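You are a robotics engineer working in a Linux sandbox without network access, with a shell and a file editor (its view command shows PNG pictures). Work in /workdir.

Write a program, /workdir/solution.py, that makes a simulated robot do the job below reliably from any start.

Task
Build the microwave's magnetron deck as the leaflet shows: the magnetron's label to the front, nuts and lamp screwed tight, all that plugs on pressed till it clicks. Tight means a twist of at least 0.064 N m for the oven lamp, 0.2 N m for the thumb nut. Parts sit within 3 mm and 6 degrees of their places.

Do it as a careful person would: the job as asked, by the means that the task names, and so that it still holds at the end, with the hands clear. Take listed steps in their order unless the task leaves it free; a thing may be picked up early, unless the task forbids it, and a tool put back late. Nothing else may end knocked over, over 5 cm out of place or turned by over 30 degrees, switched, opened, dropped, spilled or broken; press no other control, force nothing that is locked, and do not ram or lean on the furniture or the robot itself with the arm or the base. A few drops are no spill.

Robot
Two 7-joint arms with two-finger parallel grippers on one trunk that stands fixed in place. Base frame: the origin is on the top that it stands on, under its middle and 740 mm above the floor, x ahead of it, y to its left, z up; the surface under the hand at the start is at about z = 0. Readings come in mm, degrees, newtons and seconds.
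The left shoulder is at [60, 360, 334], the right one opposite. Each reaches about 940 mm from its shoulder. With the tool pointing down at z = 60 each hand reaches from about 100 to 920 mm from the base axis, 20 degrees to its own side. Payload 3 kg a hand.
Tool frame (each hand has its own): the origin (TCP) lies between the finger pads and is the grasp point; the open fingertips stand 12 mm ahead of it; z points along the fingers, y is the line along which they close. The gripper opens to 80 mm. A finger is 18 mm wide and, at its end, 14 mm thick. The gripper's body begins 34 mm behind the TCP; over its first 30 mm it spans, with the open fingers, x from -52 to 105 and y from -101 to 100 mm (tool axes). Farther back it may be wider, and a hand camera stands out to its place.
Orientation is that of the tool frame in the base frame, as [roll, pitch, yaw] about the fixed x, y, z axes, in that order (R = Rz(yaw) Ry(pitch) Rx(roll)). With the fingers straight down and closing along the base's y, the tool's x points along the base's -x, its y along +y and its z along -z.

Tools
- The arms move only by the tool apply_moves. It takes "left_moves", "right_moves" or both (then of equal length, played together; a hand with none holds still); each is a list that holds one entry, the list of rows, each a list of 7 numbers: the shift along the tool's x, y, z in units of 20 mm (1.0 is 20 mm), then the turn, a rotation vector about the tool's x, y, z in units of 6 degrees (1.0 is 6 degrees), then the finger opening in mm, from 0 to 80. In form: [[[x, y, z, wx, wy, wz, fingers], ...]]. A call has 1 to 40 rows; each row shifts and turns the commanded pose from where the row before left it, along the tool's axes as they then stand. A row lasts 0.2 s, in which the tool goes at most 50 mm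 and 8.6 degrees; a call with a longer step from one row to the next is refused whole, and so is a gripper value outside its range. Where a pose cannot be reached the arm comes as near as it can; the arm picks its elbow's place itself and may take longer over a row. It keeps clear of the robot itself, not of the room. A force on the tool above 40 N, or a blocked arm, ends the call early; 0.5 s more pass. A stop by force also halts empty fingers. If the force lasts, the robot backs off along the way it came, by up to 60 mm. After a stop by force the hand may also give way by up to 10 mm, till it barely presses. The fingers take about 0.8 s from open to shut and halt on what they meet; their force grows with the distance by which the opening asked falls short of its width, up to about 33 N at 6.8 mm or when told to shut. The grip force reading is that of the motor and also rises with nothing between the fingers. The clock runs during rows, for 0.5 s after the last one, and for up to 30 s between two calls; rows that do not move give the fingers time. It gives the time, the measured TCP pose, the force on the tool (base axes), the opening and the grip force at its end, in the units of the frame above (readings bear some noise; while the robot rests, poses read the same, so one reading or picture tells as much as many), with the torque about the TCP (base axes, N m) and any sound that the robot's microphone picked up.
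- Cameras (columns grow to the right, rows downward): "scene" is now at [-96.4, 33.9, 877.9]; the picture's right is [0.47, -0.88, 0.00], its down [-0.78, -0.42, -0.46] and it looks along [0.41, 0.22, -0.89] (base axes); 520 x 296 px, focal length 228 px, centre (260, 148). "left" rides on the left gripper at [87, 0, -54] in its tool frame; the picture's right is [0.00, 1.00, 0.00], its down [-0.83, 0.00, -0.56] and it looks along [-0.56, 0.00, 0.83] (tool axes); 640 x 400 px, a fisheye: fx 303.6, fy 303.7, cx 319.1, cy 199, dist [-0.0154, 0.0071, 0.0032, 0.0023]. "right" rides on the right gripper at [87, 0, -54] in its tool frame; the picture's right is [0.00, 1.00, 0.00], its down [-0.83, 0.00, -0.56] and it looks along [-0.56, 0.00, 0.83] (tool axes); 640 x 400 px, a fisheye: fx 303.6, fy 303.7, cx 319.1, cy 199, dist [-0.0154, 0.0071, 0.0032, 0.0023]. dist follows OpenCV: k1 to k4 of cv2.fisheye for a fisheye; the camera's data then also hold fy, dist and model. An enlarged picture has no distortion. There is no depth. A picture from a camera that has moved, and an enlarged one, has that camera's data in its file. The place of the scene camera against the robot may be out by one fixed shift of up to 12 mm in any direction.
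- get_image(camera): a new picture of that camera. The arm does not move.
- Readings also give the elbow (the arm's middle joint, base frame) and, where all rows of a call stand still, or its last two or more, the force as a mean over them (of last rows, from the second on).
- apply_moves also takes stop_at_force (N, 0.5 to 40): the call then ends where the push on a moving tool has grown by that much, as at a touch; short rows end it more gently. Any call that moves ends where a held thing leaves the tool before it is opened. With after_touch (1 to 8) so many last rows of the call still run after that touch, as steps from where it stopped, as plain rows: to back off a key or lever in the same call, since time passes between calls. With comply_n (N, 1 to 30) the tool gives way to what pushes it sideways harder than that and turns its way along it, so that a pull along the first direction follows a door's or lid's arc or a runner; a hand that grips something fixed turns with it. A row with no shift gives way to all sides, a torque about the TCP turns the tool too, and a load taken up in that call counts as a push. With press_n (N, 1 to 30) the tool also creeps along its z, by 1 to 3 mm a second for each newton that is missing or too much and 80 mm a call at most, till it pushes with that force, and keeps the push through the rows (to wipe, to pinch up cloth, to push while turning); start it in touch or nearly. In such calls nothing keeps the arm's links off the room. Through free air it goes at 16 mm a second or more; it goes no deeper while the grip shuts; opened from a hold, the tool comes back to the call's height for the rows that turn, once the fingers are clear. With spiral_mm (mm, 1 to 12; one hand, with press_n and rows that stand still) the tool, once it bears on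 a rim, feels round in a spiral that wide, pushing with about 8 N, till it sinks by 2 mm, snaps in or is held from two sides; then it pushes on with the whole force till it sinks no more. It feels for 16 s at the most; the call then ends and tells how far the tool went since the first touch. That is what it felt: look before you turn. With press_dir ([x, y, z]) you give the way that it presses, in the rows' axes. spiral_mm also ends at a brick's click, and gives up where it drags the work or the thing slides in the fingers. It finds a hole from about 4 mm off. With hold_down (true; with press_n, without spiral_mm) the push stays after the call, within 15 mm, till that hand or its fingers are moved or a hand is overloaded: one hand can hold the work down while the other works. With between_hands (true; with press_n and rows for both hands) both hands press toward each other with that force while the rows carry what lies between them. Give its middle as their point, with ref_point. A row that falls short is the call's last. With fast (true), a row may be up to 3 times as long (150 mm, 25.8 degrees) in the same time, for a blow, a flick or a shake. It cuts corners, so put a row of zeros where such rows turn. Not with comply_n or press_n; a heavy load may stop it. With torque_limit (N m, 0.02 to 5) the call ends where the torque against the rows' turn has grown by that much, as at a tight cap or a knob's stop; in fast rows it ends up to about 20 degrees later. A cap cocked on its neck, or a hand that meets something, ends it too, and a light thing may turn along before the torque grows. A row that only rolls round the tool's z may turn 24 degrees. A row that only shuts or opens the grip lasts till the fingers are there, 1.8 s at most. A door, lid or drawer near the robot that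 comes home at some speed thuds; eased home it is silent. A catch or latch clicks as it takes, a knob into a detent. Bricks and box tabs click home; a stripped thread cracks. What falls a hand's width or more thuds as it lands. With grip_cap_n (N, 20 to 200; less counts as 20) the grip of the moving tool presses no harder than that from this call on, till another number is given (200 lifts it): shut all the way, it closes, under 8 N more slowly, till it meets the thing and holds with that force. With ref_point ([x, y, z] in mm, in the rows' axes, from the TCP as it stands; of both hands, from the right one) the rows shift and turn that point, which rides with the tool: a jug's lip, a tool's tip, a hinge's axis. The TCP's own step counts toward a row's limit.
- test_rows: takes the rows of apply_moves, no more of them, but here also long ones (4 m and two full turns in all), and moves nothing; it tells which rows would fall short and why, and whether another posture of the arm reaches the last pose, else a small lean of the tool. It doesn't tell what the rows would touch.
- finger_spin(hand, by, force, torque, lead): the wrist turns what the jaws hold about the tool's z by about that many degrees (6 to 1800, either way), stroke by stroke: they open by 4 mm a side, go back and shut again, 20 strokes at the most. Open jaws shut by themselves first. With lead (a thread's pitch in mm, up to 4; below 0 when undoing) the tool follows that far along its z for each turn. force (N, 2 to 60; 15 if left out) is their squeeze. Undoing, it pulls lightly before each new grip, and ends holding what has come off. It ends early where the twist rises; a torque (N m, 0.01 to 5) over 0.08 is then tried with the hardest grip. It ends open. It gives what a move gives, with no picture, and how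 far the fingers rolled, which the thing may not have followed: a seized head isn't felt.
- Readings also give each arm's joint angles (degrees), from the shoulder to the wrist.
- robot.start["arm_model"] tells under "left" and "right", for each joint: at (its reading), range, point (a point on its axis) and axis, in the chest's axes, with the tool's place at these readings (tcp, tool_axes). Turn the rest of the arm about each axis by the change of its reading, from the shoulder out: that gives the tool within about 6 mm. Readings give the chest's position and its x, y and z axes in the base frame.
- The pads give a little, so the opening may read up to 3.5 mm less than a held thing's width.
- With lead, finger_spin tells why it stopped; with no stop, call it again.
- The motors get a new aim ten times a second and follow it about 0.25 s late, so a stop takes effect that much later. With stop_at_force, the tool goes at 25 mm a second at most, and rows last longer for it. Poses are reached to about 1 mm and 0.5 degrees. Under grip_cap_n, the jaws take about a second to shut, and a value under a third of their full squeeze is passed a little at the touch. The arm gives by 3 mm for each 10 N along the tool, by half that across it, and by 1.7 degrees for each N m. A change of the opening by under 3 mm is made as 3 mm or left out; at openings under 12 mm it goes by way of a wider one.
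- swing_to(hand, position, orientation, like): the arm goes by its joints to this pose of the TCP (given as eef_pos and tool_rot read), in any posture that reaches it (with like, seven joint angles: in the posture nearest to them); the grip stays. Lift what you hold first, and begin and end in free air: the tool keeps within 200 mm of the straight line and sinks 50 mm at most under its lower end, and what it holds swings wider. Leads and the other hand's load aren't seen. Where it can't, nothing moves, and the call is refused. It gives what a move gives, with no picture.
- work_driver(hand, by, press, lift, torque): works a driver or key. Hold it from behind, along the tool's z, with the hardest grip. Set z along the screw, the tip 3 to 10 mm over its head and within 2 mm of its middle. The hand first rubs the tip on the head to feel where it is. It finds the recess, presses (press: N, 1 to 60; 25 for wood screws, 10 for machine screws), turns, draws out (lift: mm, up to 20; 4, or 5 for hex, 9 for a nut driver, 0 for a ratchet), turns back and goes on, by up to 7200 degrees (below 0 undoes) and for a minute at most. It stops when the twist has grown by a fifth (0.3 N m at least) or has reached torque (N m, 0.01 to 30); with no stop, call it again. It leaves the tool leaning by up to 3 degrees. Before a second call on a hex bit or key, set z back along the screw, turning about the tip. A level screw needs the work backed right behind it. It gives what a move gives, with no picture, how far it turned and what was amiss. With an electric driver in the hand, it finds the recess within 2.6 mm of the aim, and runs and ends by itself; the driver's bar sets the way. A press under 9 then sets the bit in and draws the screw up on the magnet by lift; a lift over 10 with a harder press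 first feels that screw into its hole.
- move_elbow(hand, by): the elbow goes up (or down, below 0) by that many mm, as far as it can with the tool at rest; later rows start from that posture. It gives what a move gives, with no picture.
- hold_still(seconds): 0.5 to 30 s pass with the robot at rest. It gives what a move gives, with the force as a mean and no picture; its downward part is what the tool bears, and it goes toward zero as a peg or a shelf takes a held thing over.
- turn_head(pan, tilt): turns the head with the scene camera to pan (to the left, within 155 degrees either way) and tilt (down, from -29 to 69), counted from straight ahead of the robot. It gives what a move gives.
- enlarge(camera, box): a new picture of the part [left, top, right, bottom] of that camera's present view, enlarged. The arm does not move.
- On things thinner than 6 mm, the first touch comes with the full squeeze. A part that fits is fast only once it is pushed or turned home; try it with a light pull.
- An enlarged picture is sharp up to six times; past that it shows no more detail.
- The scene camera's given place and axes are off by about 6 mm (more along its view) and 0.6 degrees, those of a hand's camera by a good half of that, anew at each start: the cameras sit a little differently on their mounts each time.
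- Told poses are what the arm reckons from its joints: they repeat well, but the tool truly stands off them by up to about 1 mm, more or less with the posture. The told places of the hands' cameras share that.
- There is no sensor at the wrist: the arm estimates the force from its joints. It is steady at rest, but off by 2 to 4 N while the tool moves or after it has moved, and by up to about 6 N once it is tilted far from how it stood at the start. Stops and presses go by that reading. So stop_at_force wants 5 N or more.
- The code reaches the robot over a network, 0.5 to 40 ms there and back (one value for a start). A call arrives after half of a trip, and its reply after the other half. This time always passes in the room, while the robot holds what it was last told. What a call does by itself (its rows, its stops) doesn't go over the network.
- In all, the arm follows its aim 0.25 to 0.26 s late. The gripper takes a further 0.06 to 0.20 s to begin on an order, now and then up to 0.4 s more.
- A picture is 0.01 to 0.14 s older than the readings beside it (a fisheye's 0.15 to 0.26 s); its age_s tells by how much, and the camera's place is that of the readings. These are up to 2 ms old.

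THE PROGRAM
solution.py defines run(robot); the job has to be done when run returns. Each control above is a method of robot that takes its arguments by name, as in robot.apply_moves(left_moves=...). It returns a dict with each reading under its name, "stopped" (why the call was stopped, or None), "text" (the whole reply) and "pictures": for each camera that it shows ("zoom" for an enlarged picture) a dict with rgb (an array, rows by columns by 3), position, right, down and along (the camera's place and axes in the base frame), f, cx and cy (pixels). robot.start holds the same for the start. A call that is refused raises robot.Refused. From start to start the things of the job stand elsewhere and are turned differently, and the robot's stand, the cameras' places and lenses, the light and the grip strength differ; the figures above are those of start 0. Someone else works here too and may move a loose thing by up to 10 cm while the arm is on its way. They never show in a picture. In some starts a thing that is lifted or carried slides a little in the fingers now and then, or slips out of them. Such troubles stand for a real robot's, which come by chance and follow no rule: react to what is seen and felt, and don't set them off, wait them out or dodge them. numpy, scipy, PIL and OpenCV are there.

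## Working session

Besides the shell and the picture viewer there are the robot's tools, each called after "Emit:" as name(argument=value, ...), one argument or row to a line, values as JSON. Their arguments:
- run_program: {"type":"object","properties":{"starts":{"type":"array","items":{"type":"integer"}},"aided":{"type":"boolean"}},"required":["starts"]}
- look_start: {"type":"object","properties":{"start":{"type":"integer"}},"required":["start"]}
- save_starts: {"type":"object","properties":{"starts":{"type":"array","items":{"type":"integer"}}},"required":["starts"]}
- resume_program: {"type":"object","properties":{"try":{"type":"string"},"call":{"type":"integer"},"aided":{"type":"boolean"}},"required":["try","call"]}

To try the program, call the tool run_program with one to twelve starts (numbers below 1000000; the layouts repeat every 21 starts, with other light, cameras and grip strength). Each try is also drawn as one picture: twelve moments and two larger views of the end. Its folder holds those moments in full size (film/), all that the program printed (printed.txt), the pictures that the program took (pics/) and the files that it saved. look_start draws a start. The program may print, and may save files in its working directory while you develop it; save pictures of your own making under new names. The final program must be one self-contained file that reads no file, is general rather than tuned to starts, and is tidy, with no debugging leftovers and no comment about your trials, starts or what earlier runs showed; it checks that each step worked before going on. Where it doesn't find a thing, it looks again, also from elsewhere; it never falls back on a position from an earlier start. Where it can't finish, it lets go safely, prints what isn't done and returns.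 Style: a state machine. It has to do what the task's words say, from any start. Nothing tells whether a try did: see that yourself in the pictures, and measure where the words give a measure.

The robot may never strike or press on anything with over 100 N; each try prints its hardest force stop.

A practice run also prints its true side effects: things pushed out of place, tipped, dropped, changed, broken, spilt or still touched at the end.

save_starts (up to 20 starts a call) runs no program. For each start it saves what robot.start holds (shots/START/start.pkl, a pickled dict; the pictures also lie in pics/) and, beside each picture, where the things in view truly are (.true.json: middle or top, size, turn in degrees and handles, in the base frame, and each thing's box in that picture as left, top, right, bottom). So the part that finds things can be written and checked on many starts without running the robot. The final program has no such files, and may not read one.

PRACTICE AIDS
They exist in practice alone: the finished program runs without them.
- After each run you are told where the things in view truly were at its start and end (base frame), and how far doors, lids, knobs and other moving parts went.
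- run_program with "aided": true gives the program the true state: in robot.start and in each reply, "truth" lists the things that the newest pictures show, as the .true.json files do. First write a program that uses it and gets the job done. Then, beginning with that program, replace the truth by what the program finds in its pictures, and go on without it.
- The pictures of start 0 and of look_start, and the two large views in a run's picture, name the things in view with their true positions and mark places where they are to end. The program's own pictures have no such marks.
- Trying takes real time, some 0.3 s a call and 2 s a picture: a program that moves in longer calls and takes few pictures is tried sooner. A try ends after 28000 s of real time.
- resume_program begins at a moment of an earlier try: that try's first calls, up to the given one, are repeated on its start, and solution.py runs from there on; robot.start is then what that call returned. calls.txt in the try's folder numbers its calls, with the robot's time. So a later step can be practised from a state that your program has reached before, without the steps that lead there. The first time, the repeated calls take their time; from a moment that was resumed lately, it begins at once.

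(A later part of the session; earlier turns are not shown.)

```bash
cd /workdir/dev; cat src/f_plan.py
```

```text
# ---------------------------------------------------------------------------
# Choosing how to hold a thing
# ---------------------------------------------------------------------------

LEANS = (0, 7, 13, 18, 24, 32, 39, 45, 51, 58, 68, 80, 90, 105, 120, 135)
DEPTHS = (2, 5, 8, 11, 14, 17)
EXIT_STEPS = [((0, 0, 1), -1.0), *[((*side, up), 0.3 - 0.8 * up) for up in (1, 0) for side in ((1, 0), (0, 1), (0, -1), (-1, 0))]]
PROBES = np.array([(x, y, -34) for x in (-20, 20) for y in (-101, -50, 0, 50, 101)]
                  + [(x, y, z) for x, z in ((-52, -43), (96, -46), (76, -60)) for y in (-13, 13)], float)
PAD = np.array(list(itertools.product(np.linspace(-8, 8, 9), [0], np.linspace(-5, 12, 18))))


@dataclass(eq=False)
class Grip:
    """`tool` is the tool's pose in the thing's frame."""
    tool: np.ndarray
    width: float
    lean: float


@dataclass(eq=False)
class Stance:
    """How a hand gets at a thing: from the posture `joints` in free air to the posture `inner`.

    `way` holds the shifts of the tool from its last pose at the start, at each bend, and where the thing comes free.
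    `at` is the thing's pose, in that one of its like-looking turns to which the grip refers.
    """
    hand: Hand
    joints: np.ndarray
    way: list
    inner: np.ndarray
    opening: float
    at: np.ndarray


@cache
def grips_of(kind):
    """(cost, grip) for each way to hold a thing of this kind."""
    grips = []
    for (middle, axis, width, cost), sign, depth in itertools.product(kind.grips, BOTH, DEPTHS):
        endwise, toward = axis is kind.axis, -X if axis is Z else -Z
        if sign < 0 and kind.fold > 1 and not endwise:
            continue
        upright = frame(middle, np.column_stack([np.cross(sign * axis, toward), sign * axis, toward]))
        for lean in [0] if endwise and kind.fold == ROUND else {side * degrees for degrees in LEANS for side in BOTH}:
            tool = upright @ turn(Y, lean) @ shift(z=-depth)
            covered = kind.shape.distance(move(tool, PAD + Y * (width / 2 - 1)), 2) < 0
            spare = min(kind.shape.distance(move(tool, PAD * 1.12 + Y * side * (width / 2 + 3)), 3).min() for side in BOTH)
            if spare > 0.6 and (covered.mean() > 0.2 or depth <= 11):
                grips.append((cost + (depth / 8) ** 2 + abs(lean) / 25, Grip(tool, width, lean)))
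    return grips


class Site:
    """A thing in one pose, and the ways in which the hands can get at it there.

    `rise` is how far the thing must go straight up to come free; `slant` is the sine by which the pads may lean.
    A round thing is tried at every `notch` degrees. `sway` is the mm across the closing line, and the degrees about
    the thing's upright, for which the hand needs room either way. `gone` is a thing that will not be in the way.
    """

    def __init__(self, body, thing, pose, rise, slant=0.1, notch=15, sway=None, gone=None):
        self.body, self.kind, self.rise, self.slant, self.sway = body, thing.kind, rise, slant, sway
        self.poses = pose @ self.kind.turns
        if self.kind.fold == ROUND:
            pose = level(pose, self.kind.axis)
            self.poses = np.array([pose @ side @ turn(self.kind.axis, -degrees)
                                   for side in self.kind.turns[::ROUND] for degrees in np.arange(0, 360, notch)])
        self.others = [other for other in body.things if other not in (thing, gone)]
        self.here = Thing(self.kind, pose)
        self.spot = Spot(self.others + [self.here], self.here.middle)
        self.around = Spot(self.others, self.here.middle)
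        for name in ('clear_turns', 'fit', 'room', 'stance'):
            setattr(self, name, cache(getattr(self, name)))

    def clear_turns(self, grip):
        """The thing's turns in which the gripper is about level, points down, and has no corner in anything."""
        tools = self.poses @ grip.tool
        turns = np.flatnonzero((tools[:, 2, 2] < -0.1) & (np.abs(tools[:, 2, 1]) < self.slant))
        probes = PROBES @ tools[turns, :3, :3].swapaxes(1, 2) + tools[turns, None, :3, 3]
        return turns[self.spot.distance(probes.reshape(-1, 3)).reshape(-1, len(PROBES)).min(1) > 0]

    def options(self, grip, hand):
        """(first cost, turn) for each turn in which this hand may be able to apply the grip."""
        turns = self.clear_turns(grip)
        tools = self.poses[turns] @ grip.tool
        wrists = np.linalg.norm(tools[:, :3, 3] - tools[:, :3, 2] * REACH - hand.arm.shoulder, axis=1)
        outward = unit((self.here.middle - hand.arm.shoulder) * [1, 1, 0])
        costs = 2 * (1 + tools[:, 2, 2]) + 12 * tools[:, 2, 1] ** 2 + 0.2 * (1 + tools[:, :3, 0] @ outward)
        return [(cost, index) for cost, index, wrist in zip(costs, turns, wrists) if 120 < wrist < 805]

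    def swayed(self, pose):
        """The tool's poses at the ends of its sway."""
        if self.sway is None:
            return []
        across, axis = unit(np.cross(pose[:3, 1], Z)) * self.sway[0], frame(self.here.middle)
        return [motion @ pose for side in BOTH
                for motion in (frame(across * side), axis @ turn(Z, self.sway[1] * side) @ inv(axis))]

    def tightness(self, pose, opening, width):
        """The cost of the gripper's being close to things, or None if it touches them."""
        fingers = rest = np.inf
        for each in [pose, *self.swayed(pose)]:
            fingers, rest = np.minimum((fingers, rest), self.spot.clearance(each, opening))
            if fingers < 0.8 or rest < 1.5:
                return None
        fingers = min(fingers, self.around.clearance(pose, width)[0])
        return None if fingers < 0.8 else 3 * np.exp((0.8 - fingers) / 1.5) + 4 * np.exp((1.5 - rest) / 3)

    def fit(self, grip, index):
        """The cost of this grip in this turn, and how wide the fingers can open there; or None."""
        for extra, spare in ((0, 14), (0.8, 9), (2, 5)):
            opening = min(WIDE, grip.width + spare)
            tight = self.tightness(self.poses[index] @ grip.tool, opening, grip.width)
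            if tight is not None:
                return extra + tight, opening
        return None

    def room(self, grip, hand):
        return Room(self.others + [self.here], hand.arm, self.body.other(hand).arm.balls(PARKED),
                    move(inv(grip.tool), self.kind.shape.outline))

    def stance_in(self, grip, hand, index):
        """The best (cost, stance) for this grip and hand in this turn, or None."""
        if not self.fit(grip, index):
            return None
        (tight, opening), pose, room = self.fit(grip, index), self.poses[index] @ grip.tool, self.room(grip, hand)
        postures = hand.arm.postures(pose, 4)
        costs = hand.arm.strain(postures) + np.abs(postures - hand.joints).mean(1) / 120
        ranked = np.argsort(costs)[:40]
        if not len(ranked):
            return None
        spare = room.clearance(postures[ranked], with_hand=False) - 5 - (self.sway[0] if self.sway else 0)
        costs[ranked] += (1 + len(hand.arm.shunned)) * 2 * np.exp(-np.maximum(spare, 0) / 6)
        for k in sorted(ranked[spare > 0], key=costs.__getitem__)[:9:4]:
            ends = [hand.arm.nearest(end, postures[k]) for end in self.swayed(pose)]
            found = (all(end is not None and np.abs(end - postures[k]).max() < 20 for end in ends)
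                     and self.way_out(pose, opening, grip, postures[k], room))
            if found:
                return tight + costs[k] + found[0], Stance(hand, *found[1:], postures[k], opening, self.poses[index])
        return None

    def stance(self, grip, hand):
        """The best (cost, stance) for this grip and hand, or None."""
        return cheapest(self.options(grip, hand), lambda index: self.stance_in(grip, hand, index), 1.5)

    def way_out(self, pose, opening, grip, joints, room):
        """Cost, posture in free air, and the way from there to the pose; or None. It is sought upward first."""
        free = frame(unit(Z - pose[2, 1] * pose[:3, 1]) * self.rise) @ pose
        if any(min(self.spot.clearance(blend(pose, free, share), opening)) < 0.6 for share in (0.3, 0.6, 1)):
            return None
        load = move(inv(grip.tool), self.kind.shape.outline)
        outward = unit((pose[:3, 3] - room.arm.shoulder) * [1, 1, 0])
        axes = 30 * np.array([outward, np.cross(Z, outward), Z])
        order = itertools.count()
        queue, tried = [(0.0, next(order), [(0, 0, 0), (0, 0, 0)], joints)], set()
        while queue and len(tried) < 36:
            rank, _, cells, before = heapq.heappop(queue)
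            if cells[0] in tried:
                continue
            tried.add(cells[0])
            here, halfway = (frame(cell @ axes) @ free for cell in (np.array(cells[0]), np.mean(cells[:2], axis=0)))
            if cells[0] != cells[1] and any(min(*self.spot.clearance(p, opening), self.around.distance(move(p, load)).min()) < 1.5
                                            for p in (here, halfway)):
                continue
            posture = room.arm.nearest(here, before)
            if posture is None or np.abs(posture - before).max() > 35 or room.clearance(posture, False)[0] < 3:
                continue
            if cells[0][2] and room.clearance(posture)[0] > MARGIN - 4:
                steps = np.diff(cells, axis=0)
                bends = [cell for cell, a, b in zip(cells[1:], steps, steps[1:]) if (a != b).any()]
                return (0.7 * np.abs(steps[:, :2]).sum() + 0.5 * room.arm.strain(posture), posture,
                        [frame(cell @ axes) @ free @ inv(pose) for cell in np.array([cells[0], *bends])])
            for step, price in EXIT_STEPS:
                heapq.heappush(queue, (rank + price, next(order), [tuple(np.add(cells[0], step)), *cells], posture))
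        return None


def level(pose, axis):
    """A round thing's pose, turned about its axis till one of its other axes is level."""
    along = pose[:3, :3] @ axis
    sideways = unit(np.cross(Z if abs(along[2]) < 0.999 else X, along))
    return frame(pose[:3, 3], np.column_stack([along, sideways, np.cross(along, sideways)] if axis is X
                                              else [np.cross(sideways, along), sideways, along]))


def best_grip(sites, hands, penalty=lambda grip, hand: 0):
    """The cheapest (cost, (grip, stances)) with which one hand can hold the thing at all of the sites, or None."""
    options = []
    for (cost, grip), hand in itertools.product(grips_of(sites[0].kind), hands):
        firsts = [min((first for first, _ in site.options(grip, hand)), default=None) for site in sites]
        if None not in firsts:
            options.append((cost + sum(firsts) + penalty(grip, hand), (grip, hand, sum(firsts))))

    def rate(option):
        grip, hand, counted = option
        found = []
        for site in sites:
            found.append(site.stance(grip, hand))
            if not found[-1]:
                return None
        return sum(cost for cost, _ in found) - counted, (grip, [stance for _, stance in found])

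    return cheapest(options, rate, 2.5 * len(sites))


def best_pull(deck, home, seats, things):
    """The shift of the deck that leaves the hands most room at these seats; it stays close to `home` and off the things."""
    wires = np.vstack([move(thing.pose, thing.kind.shape.wires) for thing in things])

    def rate(pull):
        if pull.any() and min(DECK.shape.distance(move(inv(deck.pose), wires - pull * share), 3).min() for share in (0.5, 1)) < 1.5:
            return None
        return 0, pull

    def cost(pull):
        x, y, _ = (move(deck.pose, seats) + pull - SHOULDER).T
        room = np.hypot(x, y) - np.clip(y + 30, 0, [np.inf, 0]) / 2
        return np.exp((175 - room) / 20).sum() + 0.15 * pull.any() + np.linalg.norm(pull) / 500

    pulls = [turn(Z, degrees)[:3, 0] * length for degrees in range(-90, 16, 5) for length in range(0, 43, 3)]
    return cheapest([(cost(pull), pull) for pull in pulls
                     if not pull.any() or np.linalg.norm(deck.middle + pull - home) < 43], rate)[1]


def free_places(body, thing, count=8):
    """Places on the table with much room around them, and far apart."""
    places = np.array(list(itertools.product(range(130, 620, 20), range(-800, 801, 20), [0.0])))
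    room = np.min([box_distance(np.abs(move(inv(other.pose @ pose), places + [0, 0, 8])) - half)
                   for other in body.things if other is not thing for pose, half in other.kind.shape.blocks], axis=0)
    reaches = np.sort([np.linalg.norm((places - hand.arm.shoulder)[:, :2], axis=1) for hand in body.hands], axis=0)
    room -= thing.kind.shape.radius
    worth = np.where((room > 8) & body.on_table(places, 120), np.minimum(room, 110) + 50 * (reaches[1] < 680), -np.inf)
    worth -= np.maximum(np.abs(reaches[0] - 450) - 100, 0) / 3 + np.linalg.norm(places - thing.middle, axis=1) / 20
    chosen = []
    while len(chosen) < count and np.isfinite(worth.max()):
        chosen.append(places[worth.argmax()])
        worth[np.linalg.norm(places - chosen[-1], axis=1) < 110] = -np.inf
    return chosen


def stopover(body, thing, goal, reach):
    """The cheapest plan that lays the thing down where it can be taken up again as the goal wants it, or None.

    `reach` gives the (cost, plan) by which the thing gets to a site. If there is no such place, the thing is laid on
    another side, from which there may be.
    """
    kind = thing.kind
    downs = sorted(kind.downs, key=lambda down: angle(kind.nearest(kind.resting(down), thing.pose)[2, :3], thing.pose[2, :3]))
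    downs = [down for down in downs if kind.stands(down)]
    plans, others = [], []
    for place in free_places(body, thing):
        for yaw, down in itertools.product(body.random.permutation(np.arange(0, 360, 45)), downs[:3]):
            if yaw >= kind.period(down):
                continue
            site = Site(body, thing, frame(place) @ turn(Z, yaw) @ kind.resting(down), 15)
            there = reach(site)
            onward = there and best_grip([goal, site], body.hands)
            if there:
                (plans if onward else others).append((there[0] + (onward[0] if onward else 20 * (down is downs[0])), there[1]))
            if len(plans) >= 3:
                return min(plans, key=lambda plan: plan[0])
    return min(plans or others, key=lambda plan: plan[0], default=None)
```

```bash
cd /workdir/dev; sed -n 1,420p src/h_job.py
```

```text
# ---------------------------------------------------------------------------
# The job, as a state machine: each state returns the next
# ---------------------------------------------------------------------------

SURVEY_SPOTS = ((470, 700), (170, 700), (470, 380), (190, 380), (190, 70), (470, 70), (470, -240), (190, -240),
                (170, -560), (470, -560))
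PARTS = {MAGNETRON: 1, MOTOR: 1, DUCT: 1, LID: 1, WHEEL: 1, CAPACITOR: 1, RELAY: 1, GASKET: 1, BOOT: 1, LAMP: 1,
         CUTOUT: 1, FUSE: 1, NUT: 4, GROMMET: 2}
TOUCH = 8.0
SWAYS = ((4.0, 6.0), (3.0, 4.0), (2.0, 2.5))
FIRM = 4
MOST_SETBACKS = 10


def from_above(slant, avoided=()):
    """Rates directions to look from: best at this slant, and well away from those already used."""
    return lambda direction: (abs(angle(direction, Z) - slant) / 13
                              + sum(max(0, 55 - angle(direction, used)) / 10 for used in avoided))


def around(centre, radius):
    return centre + radius * np.vstack([X, -X, Y, -Y, Z, -Z])


def corners_of(thing):
    return move(thing.pose, thing.kind.shape.corners)


class Job:
    """`source` and `goal` are the stances in which the part is taken up and put down; `direct` tells that the goal is
    its seat, and `target` is where the hand has seen that seat."""

    def __init__(self, robot):
        self.body = Body(robot)
        self.steps = leaflet_steps()
        self.step = self.part = self.hand = self.grip = self.source = self.goal = self.target = None
        self.direct, self.astray = True, False
        self.views, self.tried, self.refuted = [], [], []
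        self.home = self.sway = None
        self.setbacks = self.misses = self.rounds = 0

    def run(self):
        state = self.rise
        while state:
            try:
                state = state()
            except Setback as setback:
                state = self.after(setback)

    def after(self, setback):
        """The state that follows a setback."""
        print('SETBACK', setback)  # dev
        self.setbacks += 1
        if self.grip:
            self.tried.append((self.grip, self.hand))
        if self.setbacks <= MOST_SETBACKS:
            return self.recover
        print(f'Giving up: {setback}')
        return self.give_up

    # -- What is where

    def others(self, *left_out):
        return [thing for thing in self.body.things if thing not in left_out and thing.kind is not UNKNOWN]

    def fitted(self):
        return [step.part for step in self.steps if step.part]

    def loose(self, kind):
        return [thing for thing in self.body.known(kind) if thing not in self.fitted()]

    def base(self):
        return self.body.known(self.step.base)[0]

    def seat(self):
        return self.base().pose @ self.step.seat

    def shift_deck(self, change):
        """Notes that the deck, with all that is on it, has moved."""
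        on_seat = [part for part in self.loose(self.step.kind) if gap(part.pose, self.seat())[0] < 15]
        for thing in [*self.body.known(DECK), *self.fitted(), *on_seat]:
            thing.pose = change @ thing.pose

    def look_round(self, points, distance, count, slant=35, border=0):
        """Pictures of the points from several sides, and from yet others after each setback."""
        views = []
        used = [DIRECTIONS[k] for k in self.body.random.integers(len(DIRECTIONS), size=min(self.setbacks, 2))]
        for _ in range(count):
            views.append(self.body.look(points, distance, from_above(slant, used), border=border))
            used.append(views[-1].pose[:3, 3] - points.mean(0))
        return views

    def take_stock(self, views, kinds):
        """Adds the things of these kinds that are missing and show in the views."""
        body = self.body

        def allowed(place):
            return body.on_table(place) and sum(np.linalg.norm((place - spot)[:2]) < 25 for spot in self.refuted) < 2

        for kind in kinds:
            missing = PARTS.get(kind, 1) - len(body.known(kind))
            if missing > 0:
                body.things += [thing for _, thing in detect(kind, views, self.others(), allowed, missing)]

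    def sight_part(self):
        """Takes a picture of the loose part and sets its pose by that and the earlier ones."""
        part, others = self.part, self.others(self.part)
        view = self.body.picture(self.hand, corners_of(part), 0.3, slop=0.1)
        alone, sightings = refine(part, [view], others, narrowing(3.5, 0.9), (3, 3, 1), 0.5)
        print('  part %.2f share %.2f' % (agreement(sightings), sightings[0].share), end='')  # dev
        if sightings[0].share > 0.25:
            if agreement(sightings) < 0.25:
                raise Setback(f'the {part.kind.name} is not where it was')
            for earlier in self.views:
                earlier.slop = max(earlier.slop, 0.4 if earlier.hand is view.hand else 3.0)
            self.views.append(view)
            found, _ = refine(alone, self.views, others, narrowing(3.5, 0.7), 1.5, 2)
            print('', (found.middle - part.middle).round(1), np.round(part.kind.misfit(found.pose, part.pose), 1), end='')  # dev
            part.pose = part.kind.nearest(found.pose, part.pose)
        print()  # dev

    def sight_load(self, view):
        """Finds how the part lies in the fingers; it may have slid down or swung between them."""
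        hand, fits = self.hand, []
        down = unit(-hand.pose[2, :3] * [1, 0, 1])
        for slide, swing in [(0, 0), *itertools.product((0, 4, 8), (-18, -6, 6, 18)), (4, 0), (8, 0), (-4, 0)]:
            path = [frame(slide * down) @ turn(Y, swing), Play((1.0, 0.4, 0.7), (1.5, 5, 1.5)), hand.hold]
            held = Sighting(view, hand.load.kind.shape, [inv(view.pose) @ view.cover[0].pose, *path], (), view.cover[1])
            agreed = adjust([held], narrowing(2.5, 0.6))
            fits.append((0.85 * agreed - 0.08 if fits else agreed, product(path)))
        agreed, hold = max(fits, key=lambda fit: fit[0])
        print('  in hand %.2f (%.2f, next %.2f)' % (agreed, fits[0][0], max(f[0] for f in fits[1:])), (hold @ inv(hand.hold))[:3, 3].round(1), rotvec(hold @ inv(hand.hold)).round(1), end='')  # dev
        if agreed > 0.2:
            hand.hold, hand.load.pose = hold, hand.pose @ hold

    def sight_seat(self):
        """The seat's pose by the pictures in `views`, or None if its base is in view but not where it was."""
        base = self.base()
        others, fits = self.others(base, *[hand.load for hand in self.body.hands]), []
        for reach, offset in [(2.5, 0 * X), (7, 0 * X), *[(2.5, 3 * side * axis) for side in BOTH for axis in (X, Y)]]:
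            guess = Thing(base.kind, frame(offset) @ base.pose)
            yaw = reach / 12 if base.kind is DECK else 1.5
            fits.append(refine(guess, self.views, others, narrowing(reach, 0.6), (reach / 2, reach / 2, 0.8), (0.2, 0.2, yaw)))
        found, sightings = max(fits, key=lambda fit: agreement(fit[1]) * (1 if fit is fits[0] else 0.9))
        print('  base %.2f %.2f w%d' % (agreement(fits[0][1]), max(agreement(f[1]) for f in fits[1:]), sum(s.weights.sum() for s in fits[0][1])), ((found.pose @ self.step.seat)[:3, 3] - self.seat()[:3, 3]).round(1), rotvec(found.pose @ inv(base.pose)).round(2))  # dev
        if sum(sighting.weights.sum() for sighting in fits[0][1]) < 20:
            return self.seat()
        return found.pose @ self.step.seat if agreement(sightings) > 0.2 else None

    def sight_target(self):
        """Takes a picture of the seat and of the part, and sets `target` by it."""
        hand, kind = self.hand, self.step.kind
        points = np.vstack([corners_of(self.part), corners_of(Thing(kind, self.target)), around(self.target[:3, 3], 25)])
        self.views.append(self.body.picture(hand, points, 0.1, slop=0.1))
        if hand.load:
            self.sight_load(self.views[-1])
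        seat = self.sight_seat()
        if seat is None:
            self.astray = True
            raise Setback(f'the {self.step.base.name} is not where it was')
        self.target = kind.nearest(seat, self.target)

    def close_in(self, stance, sight):
        """Takes the hand along the stance's way. Before and after, `sight` looks and gives the pose to make for."""
        tool = sight()
        self.body.feel(self.hand, *[offset @ tool for offset in stance.way[1:]])
        return sight()

    def height(self):
        """How far the part in the hand is over its seat."""
        return float(self.part.pose[2, 3] - self.target[2, 3])

    def no_way(self, aim):
        """The setback for a plan that was not found; the next may go nearer to the robot itself."""
        for hand in self.body.hands:
            hand.arm.leeway = min(hand.arm.leeway + 5, 15)
        return Setback(f'there is no way to {aim}')

    def penalty(self, grip, hand):
        """Grips like those that have been tried on this part come later."""
        return sum(2 + 3 * (grip is old) for old, user in self.tried if user is hand and abs(grip.lean - old.lean) < 15)

    # -- States: getting to know the table

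    def rise(self):
        """Lifts both hands over everything that may stand on the table."""
        body = self.body
        for hand in body.hands:
            x, _, z = hand.pose[:3, 3]
            body.glide(hand, shift(z=420 - z) @ hand.pose, shift(min(0, 480 - x), 0, 430 - z) @ hand.pose)
        body.things = [Thing(MAST, np.eye(4)), Thing(UNKNOWN, np.eye(4)), Thing(WALL, shift(680) @ turn(Z, -90)),
                       *[Thing(LEAFLET, shift(470, y) @ turn(Z, -90)) for y in (-100, 300)]]
        return self.survey

    def survey(self):
        """Looks over the table, sets the cameras right by the deck, and finds all things."""
        body = self.body
        views = [body.look(grid(3, 63) + [x, y, 5], 500, from_above(0)) for x, y in SURVEY_SPOTS]
        fingers = []
        for hand in body.hands:
            if all(view.hand is not hand for view in views):
                views.append(body.look(grid(3, 63) + [300, 0, 5], 500, from_above(0), [hand]))
            tips = move(hand.pose, list(itertools.product((-9, 9), (-55, 55), (-6, 12))))
            fingers.append(body.picture(hand, tips, 0.03))
            hand.mat = np.median([mat for view in views if view.hand is hand
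                                  for mat in [mat_colour(view.rgb)] if mat is not None], axis=0)
        known = body.known(MAST)
        found = guesses(DECK, [Evidence(view, DECK, known) for view in views], lambda place: 50 < place[0] < 520)
        if not found:
            raise Setback('the deck is not to be seen')
        overhead = best_views(found[0][1], views, known, 4)
        deck, _ = calibrate(fingers + overhead, found[0][1], known, narrowing(20, 4))
        close = []
        for hand in body.hands[::1 if body.active is body.hands[0] else -1]:
            used = []
            for x in (-110, 110, 0):
                points = move(deck.pose, grid(1, 100) + [x, 0, 45])
                close.append(body.look(points, 340, from_above(35, used), [hand]))
                used.append(close[-1].pose[:3, 3] - points.mean(0))
        for reaches in (narrowing(9, 3), narrowing(2.5, 0.7)):
            deck, agreed = calibrate(fingers + overhead + close, deck, known, reaches)
        if agreed < 0.35:
            raise Setback('the deck is not made out')
        _, leaflet = find_leaflet(views, known + [deck], deck)
        body.things = known + [deck, leaflet, Thing(WALL, leaflet.pose @ shift(y=207))]
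        views += close
        body.things += find_trays(views, self.others(), body.on_table)
        self.take_stock(views, PARTS)
        body.things += [Thing(STAND, frame(part.pose[:3, 3] * [1, 1, 0]) @ align(X, part.pose[:3, 0] * [1, 1, 0])) for part in body.known(MAGNETRON)
                        if part.pose[2, 2] > 0.99 and part.pose[2, 3] > 27]
        self.take_stock(views, [STAND])
        self.home, self.step = deck.middle, self.steps[0]
        return self.make_room

    def make_room(self):
        """Pulls the deck a little way off by one of its studs, if the front nut or the lamp is close to the arm's foot."""
        body, deck = self.body, self.body.known(DECK)[0]
        things = [thing for thing in body.things if thing.kind in PARTS or thing.kind in TRAYS]
        pull = best_pull(deck, self.home, [(-110, -75, 0), (-190, -50, 0)], things)
        print('  pull', pull.round(), deck.middle.round())  # dev
        if not pull.any() or self.setbacks > 2:
            return self.settle
        stud = Thing(STUD, frame(move(deck.pose, (-18, 45, 12))) @ align(Y, pull))
        plan = best_grip([Site(body, stud, stud.pose, 20), Site(body, stud, frame(pull) @ stud.pose, 20, gone=deck)],
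                         body.hands, self.penalty)
        if plan is None:
            return self.settle
        self.grip, (self.goal, _) = plan[1]
        self.hand = hand = self.goal.hand
        self.astray, tool = True, stud.pose @ self.grip.tool
        body.travel(hand, self.goal.joints)
        body.open_to(hand, self.goal.opening)
        body.feel(hand, *[offset @ tool for offset in self.goal.way[1:]], tool)
        body.ensure_reach(hand, frame(pull * 1.25) @ tool)
        body.open_to(hand, 0, grip_cap_n=200)
        print('  stud', hand.side, self.grip.lean, hand.opening, end='')  # dev
        start = hand.pose[:3, 3]
        for _ in range(2):
            left = start + pull - hand.pose[:3, 3]
            if body.glide(hand, frame(left) @ hand.pose, step=2)['stopped']:
                break
            print('', (hand.pose[:3, 3] - start).round(1), hand.force.round(), end='')  # dev
        body.glide(hand, frame(-unit(pull) * min(9, np.linalg.norm(hand.force[:2]) / 3)) @ hand.pose, step=2)
        print('', (hand.pose[:3, 3] - start).round(1), hand.force.round())  # dev
        moved = frame((hand.pose[:3, 3] - start) * [1, 1, 0])
        self.shift_deck(moved)
        hand.trail = [moved @ pose for pose in hand.trail]
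        self.let_go()
        self.setbacks += 1
        return self.recover

    def settle(self):
        """Forgets the setbacks of the step that is done."""
        self.setbacks, self.rounds, self.grip, self.tried, self.refuted = 0, 0, None, [], []
        for hand in self.body.hands:
            hand.arm.shunned, hand.arm.leeway = [], 0.0
        return self.choose

    def choose(self):
        """Turns to the first step that is not done, and to the nearest part for it."""
        self.step = next((step for step in self.steps if not step.part), None)
        if self.step is None:
            return self.finish
        parts = self.loose(self.step.kind)
        if not parts:
            return self.search
        self.part = min(parts, key=lambda part: np.linalg.norm(part.middle - self.seat()[:3, 3]))
        return self.study

    def study(self):
        """Takes a close look from two sides at the part and at what lies next to it."""
        body, part, kind = self.body, self.part, self.part.kind
        radius, middle = kind.shape.radius, frame(kind.shape.centre)
        self.views = self.look_round(np.vstack([corners_of(part), around(part.middle, 32)]), 200 + radius, 2, border=0.2)
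        hints = [part] + [Thing(kind, part.pose @ middle @ turn(Z, 180) @ inv(middle))] * (kind.fold == 1)
        found = detect(kind, self.views, self.others(part), lambda place: np.linalg.norm(place - part.middle) < radius + 50,
                       finest=0.9, hints=hints)
        if not found:
            body.things.remove(part)
            self.refuted.append(part.middle)
            raise Setback(f'the {kind.name} is not where it was')
        print('  study %.2f' % found[0][0], np.round(kind.misfit(part.pose, found[0][1].pose), 1), found[0][1].middle.round(), found[0][1].pose[2, :3].round(2))  # dev
        part.pose = shift(z=max(0, -kind.shape.lowest(found[0][1].pose))) @ found[0][1].pose
        for thing in self.others(part, *self.fitted()):
            if (thing.kind in PARTS or thing.kind in TRAYS) and thing.kind.shape.distance(move(inv(thing.pose), [part.middle]))[0] < radius + 40:
                seen, sightings = refine(thing, self.views, self.others(thing), narrowing(4, 0.9), (3, 3, 1.5), 1 if thing.kind.flat else 3)
                print('    next to', thing.kind.name, '%.2f %.2f' % (agreement(sightings), max(s.share for s in sightings)), (seen.middle - thing.middle).round(1))  # dev
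                if agreement(sightings) > 0.3 and max(sighting.share for sighting in sightings) > 0.2:
                    thing.pose = seen.pose
        return self.verdict() or self.plan

    def search(self):
        """Looks for a part for this step: round where it was last, then all over the table and from other sides."""
        body, kind = self.body, self.step.kind
        last = self.part.middle if self.part and self.part.kind is kind else self.seat()[:3, 3]
        spots = sorted(SURVEY_SPOTS, key=lambda spot: np.linalg.norm(spot - last[:2]))
        views = []
        for count, slant in ((2, 20), (4, 45)):
            if not self.loose(kind) or not views:
                views += self.look_round(grid(2, 75) + [*last[:2], 20], 430, count, slant)
                self.take_stock(views, [kind])
        for slant in (15, 40):
            views = []
            for x, y in spots:
                if self.loose(kind):
                    return self.choose
                views += self.look_round(grid(3, 63) + [x, y, 5], 470, 1, slant)
                self.take_stock(views[-3:], [kind])
            body.things = [thing for thing in body.things if thing.kind not in PARTS or thing in self.fitted()]
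            self.take_stock(views, dict.fromkeys([kind, *PARTS]))
        if self.loose(kind):
            return self.choose
        self.setbacks += 3
        raise Setback(f'no {kind.name} is to be seen')

    # -- States: taking a part to its seat

    def goal_sites(self):
        """The part where it is let go on its seat; a round one also in finer turns."""
        step = self.step
        height = step.bearing - 1 if step.twist else 0
        for notch in (15, 3)[:1 + (step.kind.fold == ROUND)]:
            yield Site(self.body, self.part, shift(z=height) @ self.seat(), step.entry - height + 6, notch=notch)

    def plan(self):
        """Chooses the hand and the grip; if none serves at both ends, a place to lay the part down on the way."""
        body, part = self.body, self.part
        self.step.fast = False
        source = Site(body, part, part.pose, max(20, self.step.entry + 4), 0.55)
        for goal in self.goal_sites():
            plan = best_grip([source, goal], body.hands, self.penalty)
            if plan:
                break
        self.direct = plan is not None
        if not self.direct and best_grip([source], body.hands) and best_grip([goal], body.hands):
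            plan = stopover(body, part, goal, lambda site: best_grip([source, site], body.hands, self.penalty))
        if plan is None:
            raise self.no_way(f'bring the {part.kind.name} to its seat')
        self.grip, (self.source, self.goal) = plan[1]
        self.hand = self.source.hand
        print('  plan %.1f' % plan[0], self.hand.side, 'lean', self.grip.lean, 'width', self.grip.width, 'direct', self.direct, 'open %.0f %.0f' % (self.source.opening, self.goal.opening), 'way', len(self.source.way), len(self.goal.way))  # dev
        return self.pick

    def pick(self):
        """Goes down round the part with open fingers, grips it and lifts it."""
        body, hand, part, stance = self.body, self.hand, self.part, self.source
        body.travel(hand, stance.joints)
        body.open_to(hand, stance.opening)
        part.pose = part.kind.nearest(part.pose, stance.at)

        def sight():
            self.sight_part()
            return part.pose @ self.grip.tool

        tool = self.close_in(stance, sight)
        body.feel(hand, stance.way[-1] @ tool, tool)
        body.open_to(hand, 0, grip_cap_n=part.kind.squeeze)
        print('  gripped %.1f of %.1f' % (hand.opening, self.grip.width), np.round(gap(hand.pose, tool), 1))  # dev
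        if abs(hand.opening + 1.5 - self.grip.width) > 4.5:
            raise Setback(f'the fingers missed the {part.kind.name}')
        hold = inv(hand.pose) @ part.pose
        seated = hold @ self.grip.tool
        hand.load, hand.hold = part, shift(y=-seated[1, 3]) @ align(seated[:3, 1], Y) @ hold
        if body.glide(hand, hand.trail[-1], step=5, stop_at_force=20)['stopped']:
            hand.load, self.step.fast = None, self.step.clicks
            raise Setback(f'the {part.kind.name} does not come free')
        hand.trail.pop()
        self.misses = 0
        return self.carry if self.direct else self.set_down

    def replan(self):
        """Chooses anew where to take the part, as it now lies in the fingers."""
        body, hand = self.body, self.hand
        body.back_out(hand)
        self.grip = Grip(inv(hand.hold), hand.opening + 1, self.grip.lean)
        for goal in self.goal_sites():
            plan = goal.stance(self.grip, hand) if self.misses < 4 else None
            if plan:
                break
        self.direct = plan is not None
        plan = plan or stopover(body, self.part, goal, lambda site: site.stance(self.grip, hand))
        if plan is None:
            raise self.no_way(f'put the {self.part.kind.name} down')
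        self.goal = plan[1]
        return self.carry if self.direct else self.set_down

    def carry(self):
        """Brings the part over its seat."""
        body, hand, stance = self.body, self.hand, self.goal
        body.travel(hand, stance.joints)
        self.views, self.target = [], self.step.kind.nearest(self.seat(), stance.at)
        self.sight_target()
        slid, swung = gap(inv(hand.hold), self.grip.tool)
        if slid > 4 or swung > 8:
            return self.replan
        raised = frame(Z * (stance.at[2, 3] - self.seat()[2, 3]))
        body.feel(hand, *[offset @ raised @ self.target @ inv(hand.hold) for offset in stance.way[1:]])
        return self.insert

    def insert(self):
```

```bash
cd /workdir/dev; sed -n '421,$p' src/h_job.py
```

```text
        """Lines the part up by sight and lowers it till it bears. If it lands on a rim, tries again, then by feel."""
        body, hand, step = self.body, self.hand, self.step
        self.sight_target()
        tool = self.target @ inv(hand.hold)
        over = shift(z=step.entry + 6) @ tool
        body.ensure_reach(hand, over, shift(z=step.bearing) @ tool)
        body.feel(hand, shift(z=step.entry + 3) @ tool)
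        hand.trail[-1] = over
        body.clicked = False
        print('  off', (hand.pose[:3, 3] - tool[:3, 3]).round(1), rotvec(hand.pose @ inv(tool)).round(1), end='')  # dev
        body.glide(hand, shift(z=min(step.bearing - 3, 0)) @ tool, step=1.2, stop_at_force=TOUCH)
        print('  down to %.1f' % self.height(), hand.force.round(1))  # dev
        rim = (step.entry + step.bearing) / 2
        if self.height() > rim and self.misses and not body.clicked:
            body.press(hand, 12, 3, spiral_mm=3)
            print('  spiral to %.1f' % self.height(), (hand.pose[:3, 3] - tool[:3, 3]).round(1), hand.force.round(1))  # dev
        if self.height() <= rim or body.clicked:
            return self.press
        self.misses += 1
        body.glide(hand, hand.trail.pop(), step=3)
        if self.misses >= 4:
            raise Setback(f'the {step.kind.name} does not go in')
        return self.insert

    def press(self):
        """Pushes the part home: till it clicks, if it is one that does."""
        body, step = self.body, self.step
        if step.clicks:
            for force in (20, 30):
                if not body.clicked:
                    body.press(self.hand, force, 8)
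                    print('  pressed to %.1f' % self.height(), self.hand.force.round(1), body.clicked)  # dev
            step.fast = body.clicked
        elif self.height() > step.bearing + 0.5:
            body.press(self.hand, 12, 6)
            print('  pressed to %.1f' % self.height(), self.hand.force.round(1), body.clicked)  # dev
        self.let_go()
        return self.check

    def set_down(self):
        """Lays the part on the table."""
        body, hand, stance = self.body, self.hand, self.goal
        body.travel(hand, stance.joints)
        self.sight_load(body.picture(hand, corners_of(self.part), 0.2))
        tool = stance.at @ inv(hand.hold)
        body.feel(hand, *[offset @ tool for offset in stance.way[1:]])
        hand.trail.append(hand.pose)
        body.glide(hand, shift(z=-2) @ tool, step=1.5, stop_at_force=6)
        self.let_go()
        body.back_out(hand)
        self.setbacks += 1
        return self.study if self.setbacks <= MOST_SETBACKS else self.give_up

    def let_go(self):
        """Opens the fingers and lifts them off the part."""
        body, hand = self.body, self.hand
        hand.load = None
        body.open_to(hand, self.goal.opening)
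        body.glide(hand, frame(Z * (hand.trail.pop() - hand.pose)[2, 3]) @ hand.pose, step=5)

    def screw(self):
        """Puts open fingers round the part that is to be screwed down."""
        body, step = self.body, self.step
        for self.sway, notch in itertools.product(SWAYS, (15, 3)):
            site = Site(body, self.part, self.seat(), step.entry + 6, notch=notch, sway=self.sway)
            plan = best_grip([site], body.hands, self.penalty)
            if plan:
                break
        else:
            raise self.no_way(f'turn the {step.kind.name}')
        self.grip, (self.goal,) = plan[1]
        self.hand = hand = self.goal.hand
        print('  sway %.1f' % plan[0], hand.side, 'lean', self.grip.lean, self.sway, 'open', self.goal.opening, 'way', len(self.goal.way), 'z %.1f' % self.grip.tool[2, 3])  # dev
        body.travel(hand, self.goal.joints)
        body.open_to(hand, self.goal.opening)
        self.views, self.target = [], self.goal.at

        def sight():
            self.sight_target()
            return self.target @ self.grip.tool

        tool = self.close_in(self.goal, sight)
        body.feel(hand, self.goal.way[-1] @ tool, tool)
        body.ensure_reach(hand, *site.swayed(tool))
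        return self.roll

    def roll(self):
        """Runs the part down its thread, and well past the turns that it takes."""
        body, hand, step = self.body, self.hand, self.step
        reach = self.sway[0]
        laps = int(360 * (1.6 * max(self.height(), 0) / step.lead + 3.5) / (11 * reach - 7))
        for bout in np.array_split(range(laps), 1 + laps // 30):
            body.open_to(hand, 0, grip_cap_n=20)
            if abs(hand.opening + 1.5 - self.grip.width) > 3:
                raise Setback(f'the fingers missed the {step.kind.name}')
            side, tool = unit(hand.pose[:3, 1] * [1, 1, 0]), self.target @ self.grip.tool
            print('  centre %.1f %.1f' % ((hand.pose - tool)[:3, 3] @ side, hand.opening), end='')  # dev
            self.target = frame(side * ((hand.pose - tool)[:3, 3] @ side)) @ self.target
            body.open_to(hand, self.grip.width + 2.2)
            body.roll(hand, self.target @ self.grip.tool, reach, len(bout))
        self.part.pose = self.target
        return self.tighten

    def tighten(self):
        """Twists the part in short strokes till most of them end on the torque, and then on till the pads slide."""
        body, hand, step = self.body, self.hand, self.step
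        axis, tool, stroke = frame(self.target[:3, 3]), self.target @ self.grip.tool, 2 * self.sway[1]
        arc = [axis @ turn(Z, degrees) @ inv(axis) @ tool for degrees in np.linspace(stroke / 2, -stroke / 2, 4)]
        body.open_to(hand, min(self.goal.opening, self.grip.width + 7))
        self.rounds += 1
        firmness = 0
        for _ in range(int(8 + 90 / stroke)):
            firmness = max(0, firmness + (1 if body.twist(hand, arc, step.kind.squeeze, torque_limit=0.2) else -1))
            print(firmness, end='')  # dev
            if firmness == FIRM:
                break
        print(' held')  # dev
        if firmness < FIRM and self.rounds % 2:
            return self.roll
        for _ in range(int(2 + 60 / stroke)):
            body.twist(hand, arc, step.kind.squeeze)
        step.fast = firmness == FIRM or self.rounds >= 6
        self.tried.append((self.grip, hand))
        body.glide(hand, tool)
        self.let_go()
        return self.check

    def check(self):
        """Looks at the part from just above it and from free air."""
        body, hand, part = self.body, self.hand, self.part
        if self.step.fast:
            part.pose = self.target
        self.views = [body.picture(hand, corners_of(part), 0.4, slop=0.1)]
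        body.back_out(hand)
        self.views.append(body.picture(hand, np.vstack([corners_of(part), around(part.middle, 40)]), 0.2, slop=0.1))
        found, sightings = refine(part, self.views, self.others(part), narrowing(3, 0.7), 2, 3)
        print('  check %.2f share %.2f' % (agreement(sightings), max(s.share for s in sightings)), end='')  # dev
        part.pose = found.pose
        state = agreement(sightings) > 0.25 and self.verdict()
        if not state:
            raise Setback(f'the {part.kind.name} does not sit right')
        return state

    def verdict(self):
        """The next state if the views show the part on its seat, else None."""
        step, part = self.step, self.part
        seat = self.sight_seat() if gap(part.pose, self.seat())[0] < 30 else None
        if seat is None:
            return None
        offset = part.kind.nearest(inv(seat) @ part.pose, np.eye(4))
        print('  verdict', offset[:3, 3].round(1), rotvec(offset).round(1), step.fast)  # dev
        if step.twist and part.kind.same(offset, shift(z=np.clip(offset[2, 3], -2, step.bearing + 2)), 3, 10):
            if not step.fast or offset[2, 3] > (1.5 if self.rounds < 4 else 3):
                part.pose, step.fast = self.seat() @ shift(z=offset[2, 3]), False
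                return self.screw if self.rounds < 9 else None
        elif step.clicks != step.fast or step.twist or not part.kind.same(offset, np.eye(4), *((3, 8) if step.fast else (2.5, 4.5))):
            return None
        flat = frame(offset[:3, 3] * [1, 1, 0]) @ turn(Z, rotvec(offset)[2])
        part.pose, step.part = self.seat() @ (np.eye(4) if step.fast else flat), part
        if step.base is DECK:
            self.shift_deck(frame((seat - self.seat())[:3, 3] * [0.4, 0.4, 0]))
        return self.settle

    # -- States: setbacks, and the end

    def recover(self):
        """Gets the hands back to free air, and takes the step up again."""
        for hand in self.body.hands:
            if hand.trail and not hand.load:
                self.body.open_to(hand, min(WIDE, max(hand.asked, self.grip.width + 6)))
            self.body.back_out(hand)
        if self.step is None:
            return self.finish if self.fitted() else self.survey
        if self.astray:
            return self.locate
        if any(hand.load for hand in self.body.hands):
            self.misses += 1
            return self.replan
        if self.part is None:
            return self.make_room
        return self.study if self.part in self.loose(self.step.kind) else self.search

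    def locate(self):
        """Finds the deck anew, and with it all that is fitted."""
        deck, fits = self.body.known(DECK)[0], []
        views = self.look_round(corners_of(deck), 450, 2, 15, 0.2)
        others = self.others(deck, *self.fitted())
        found = guesses(DECK, [Evidence(view, DECK, others) for view in views], self.body.on_table)
        for guess in [deck] + [thing for _, thing in found[:3]]:
            riders = [Thing(part.kind, guess.pose @ inv(deck.pose) @ part.pose) for part in self.fitted()]
            fits.append(refine(guess, views, others + riders, narrowing(15, 1.5), *DECK.slack))
        change = max(fits, key=lambda fit: agreement(fit[1]))[0].pose @ inv(deck.pose)
        print('  deck', [round(agreement(f[1]), 2) for f in fits], (move(change, deck.middle) - deck.middle).round(1), rotvec(change).round(2))  # dev
        self.shift_deck(change)
        self.astray = False
        return self.recover

    def finish(self):
        """Takes both hands away from the work."""
        for hand in self.body.hands[::1 if self.body.active is self.body.hands[0] else -1]:
            self.body.travel(hand, PARKED)
        return self.report

    def give_up(self):
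        """Lowers what is held till it bears, lets go, and leaves."""
        body, hand = self.body, self.hand or self.body.active
        with contextlib.suppress(Setback):
            if hand.load:
                hand.trail.append(hand.pose)
                body.glide(hand, shift(z=-2 - hand.load.kind.shape.lowest(hand.load.pose)) @ hand.pose, step=5, stop_at_force=6)
                hand.load = None
        with contextlib.suppress(Setback):
            body.open_to(hand, min(WIDE, hand.opening + 10))
            self.finish()
        return self.report

    def report(self):
        undone = [step.kind.name for step in self.steps if not step.part]
        print('Not done: ' + ', '.join(undone) if undone else 'The magnetron deck is built.')


def run(robot):
    Job(robot).run()
```

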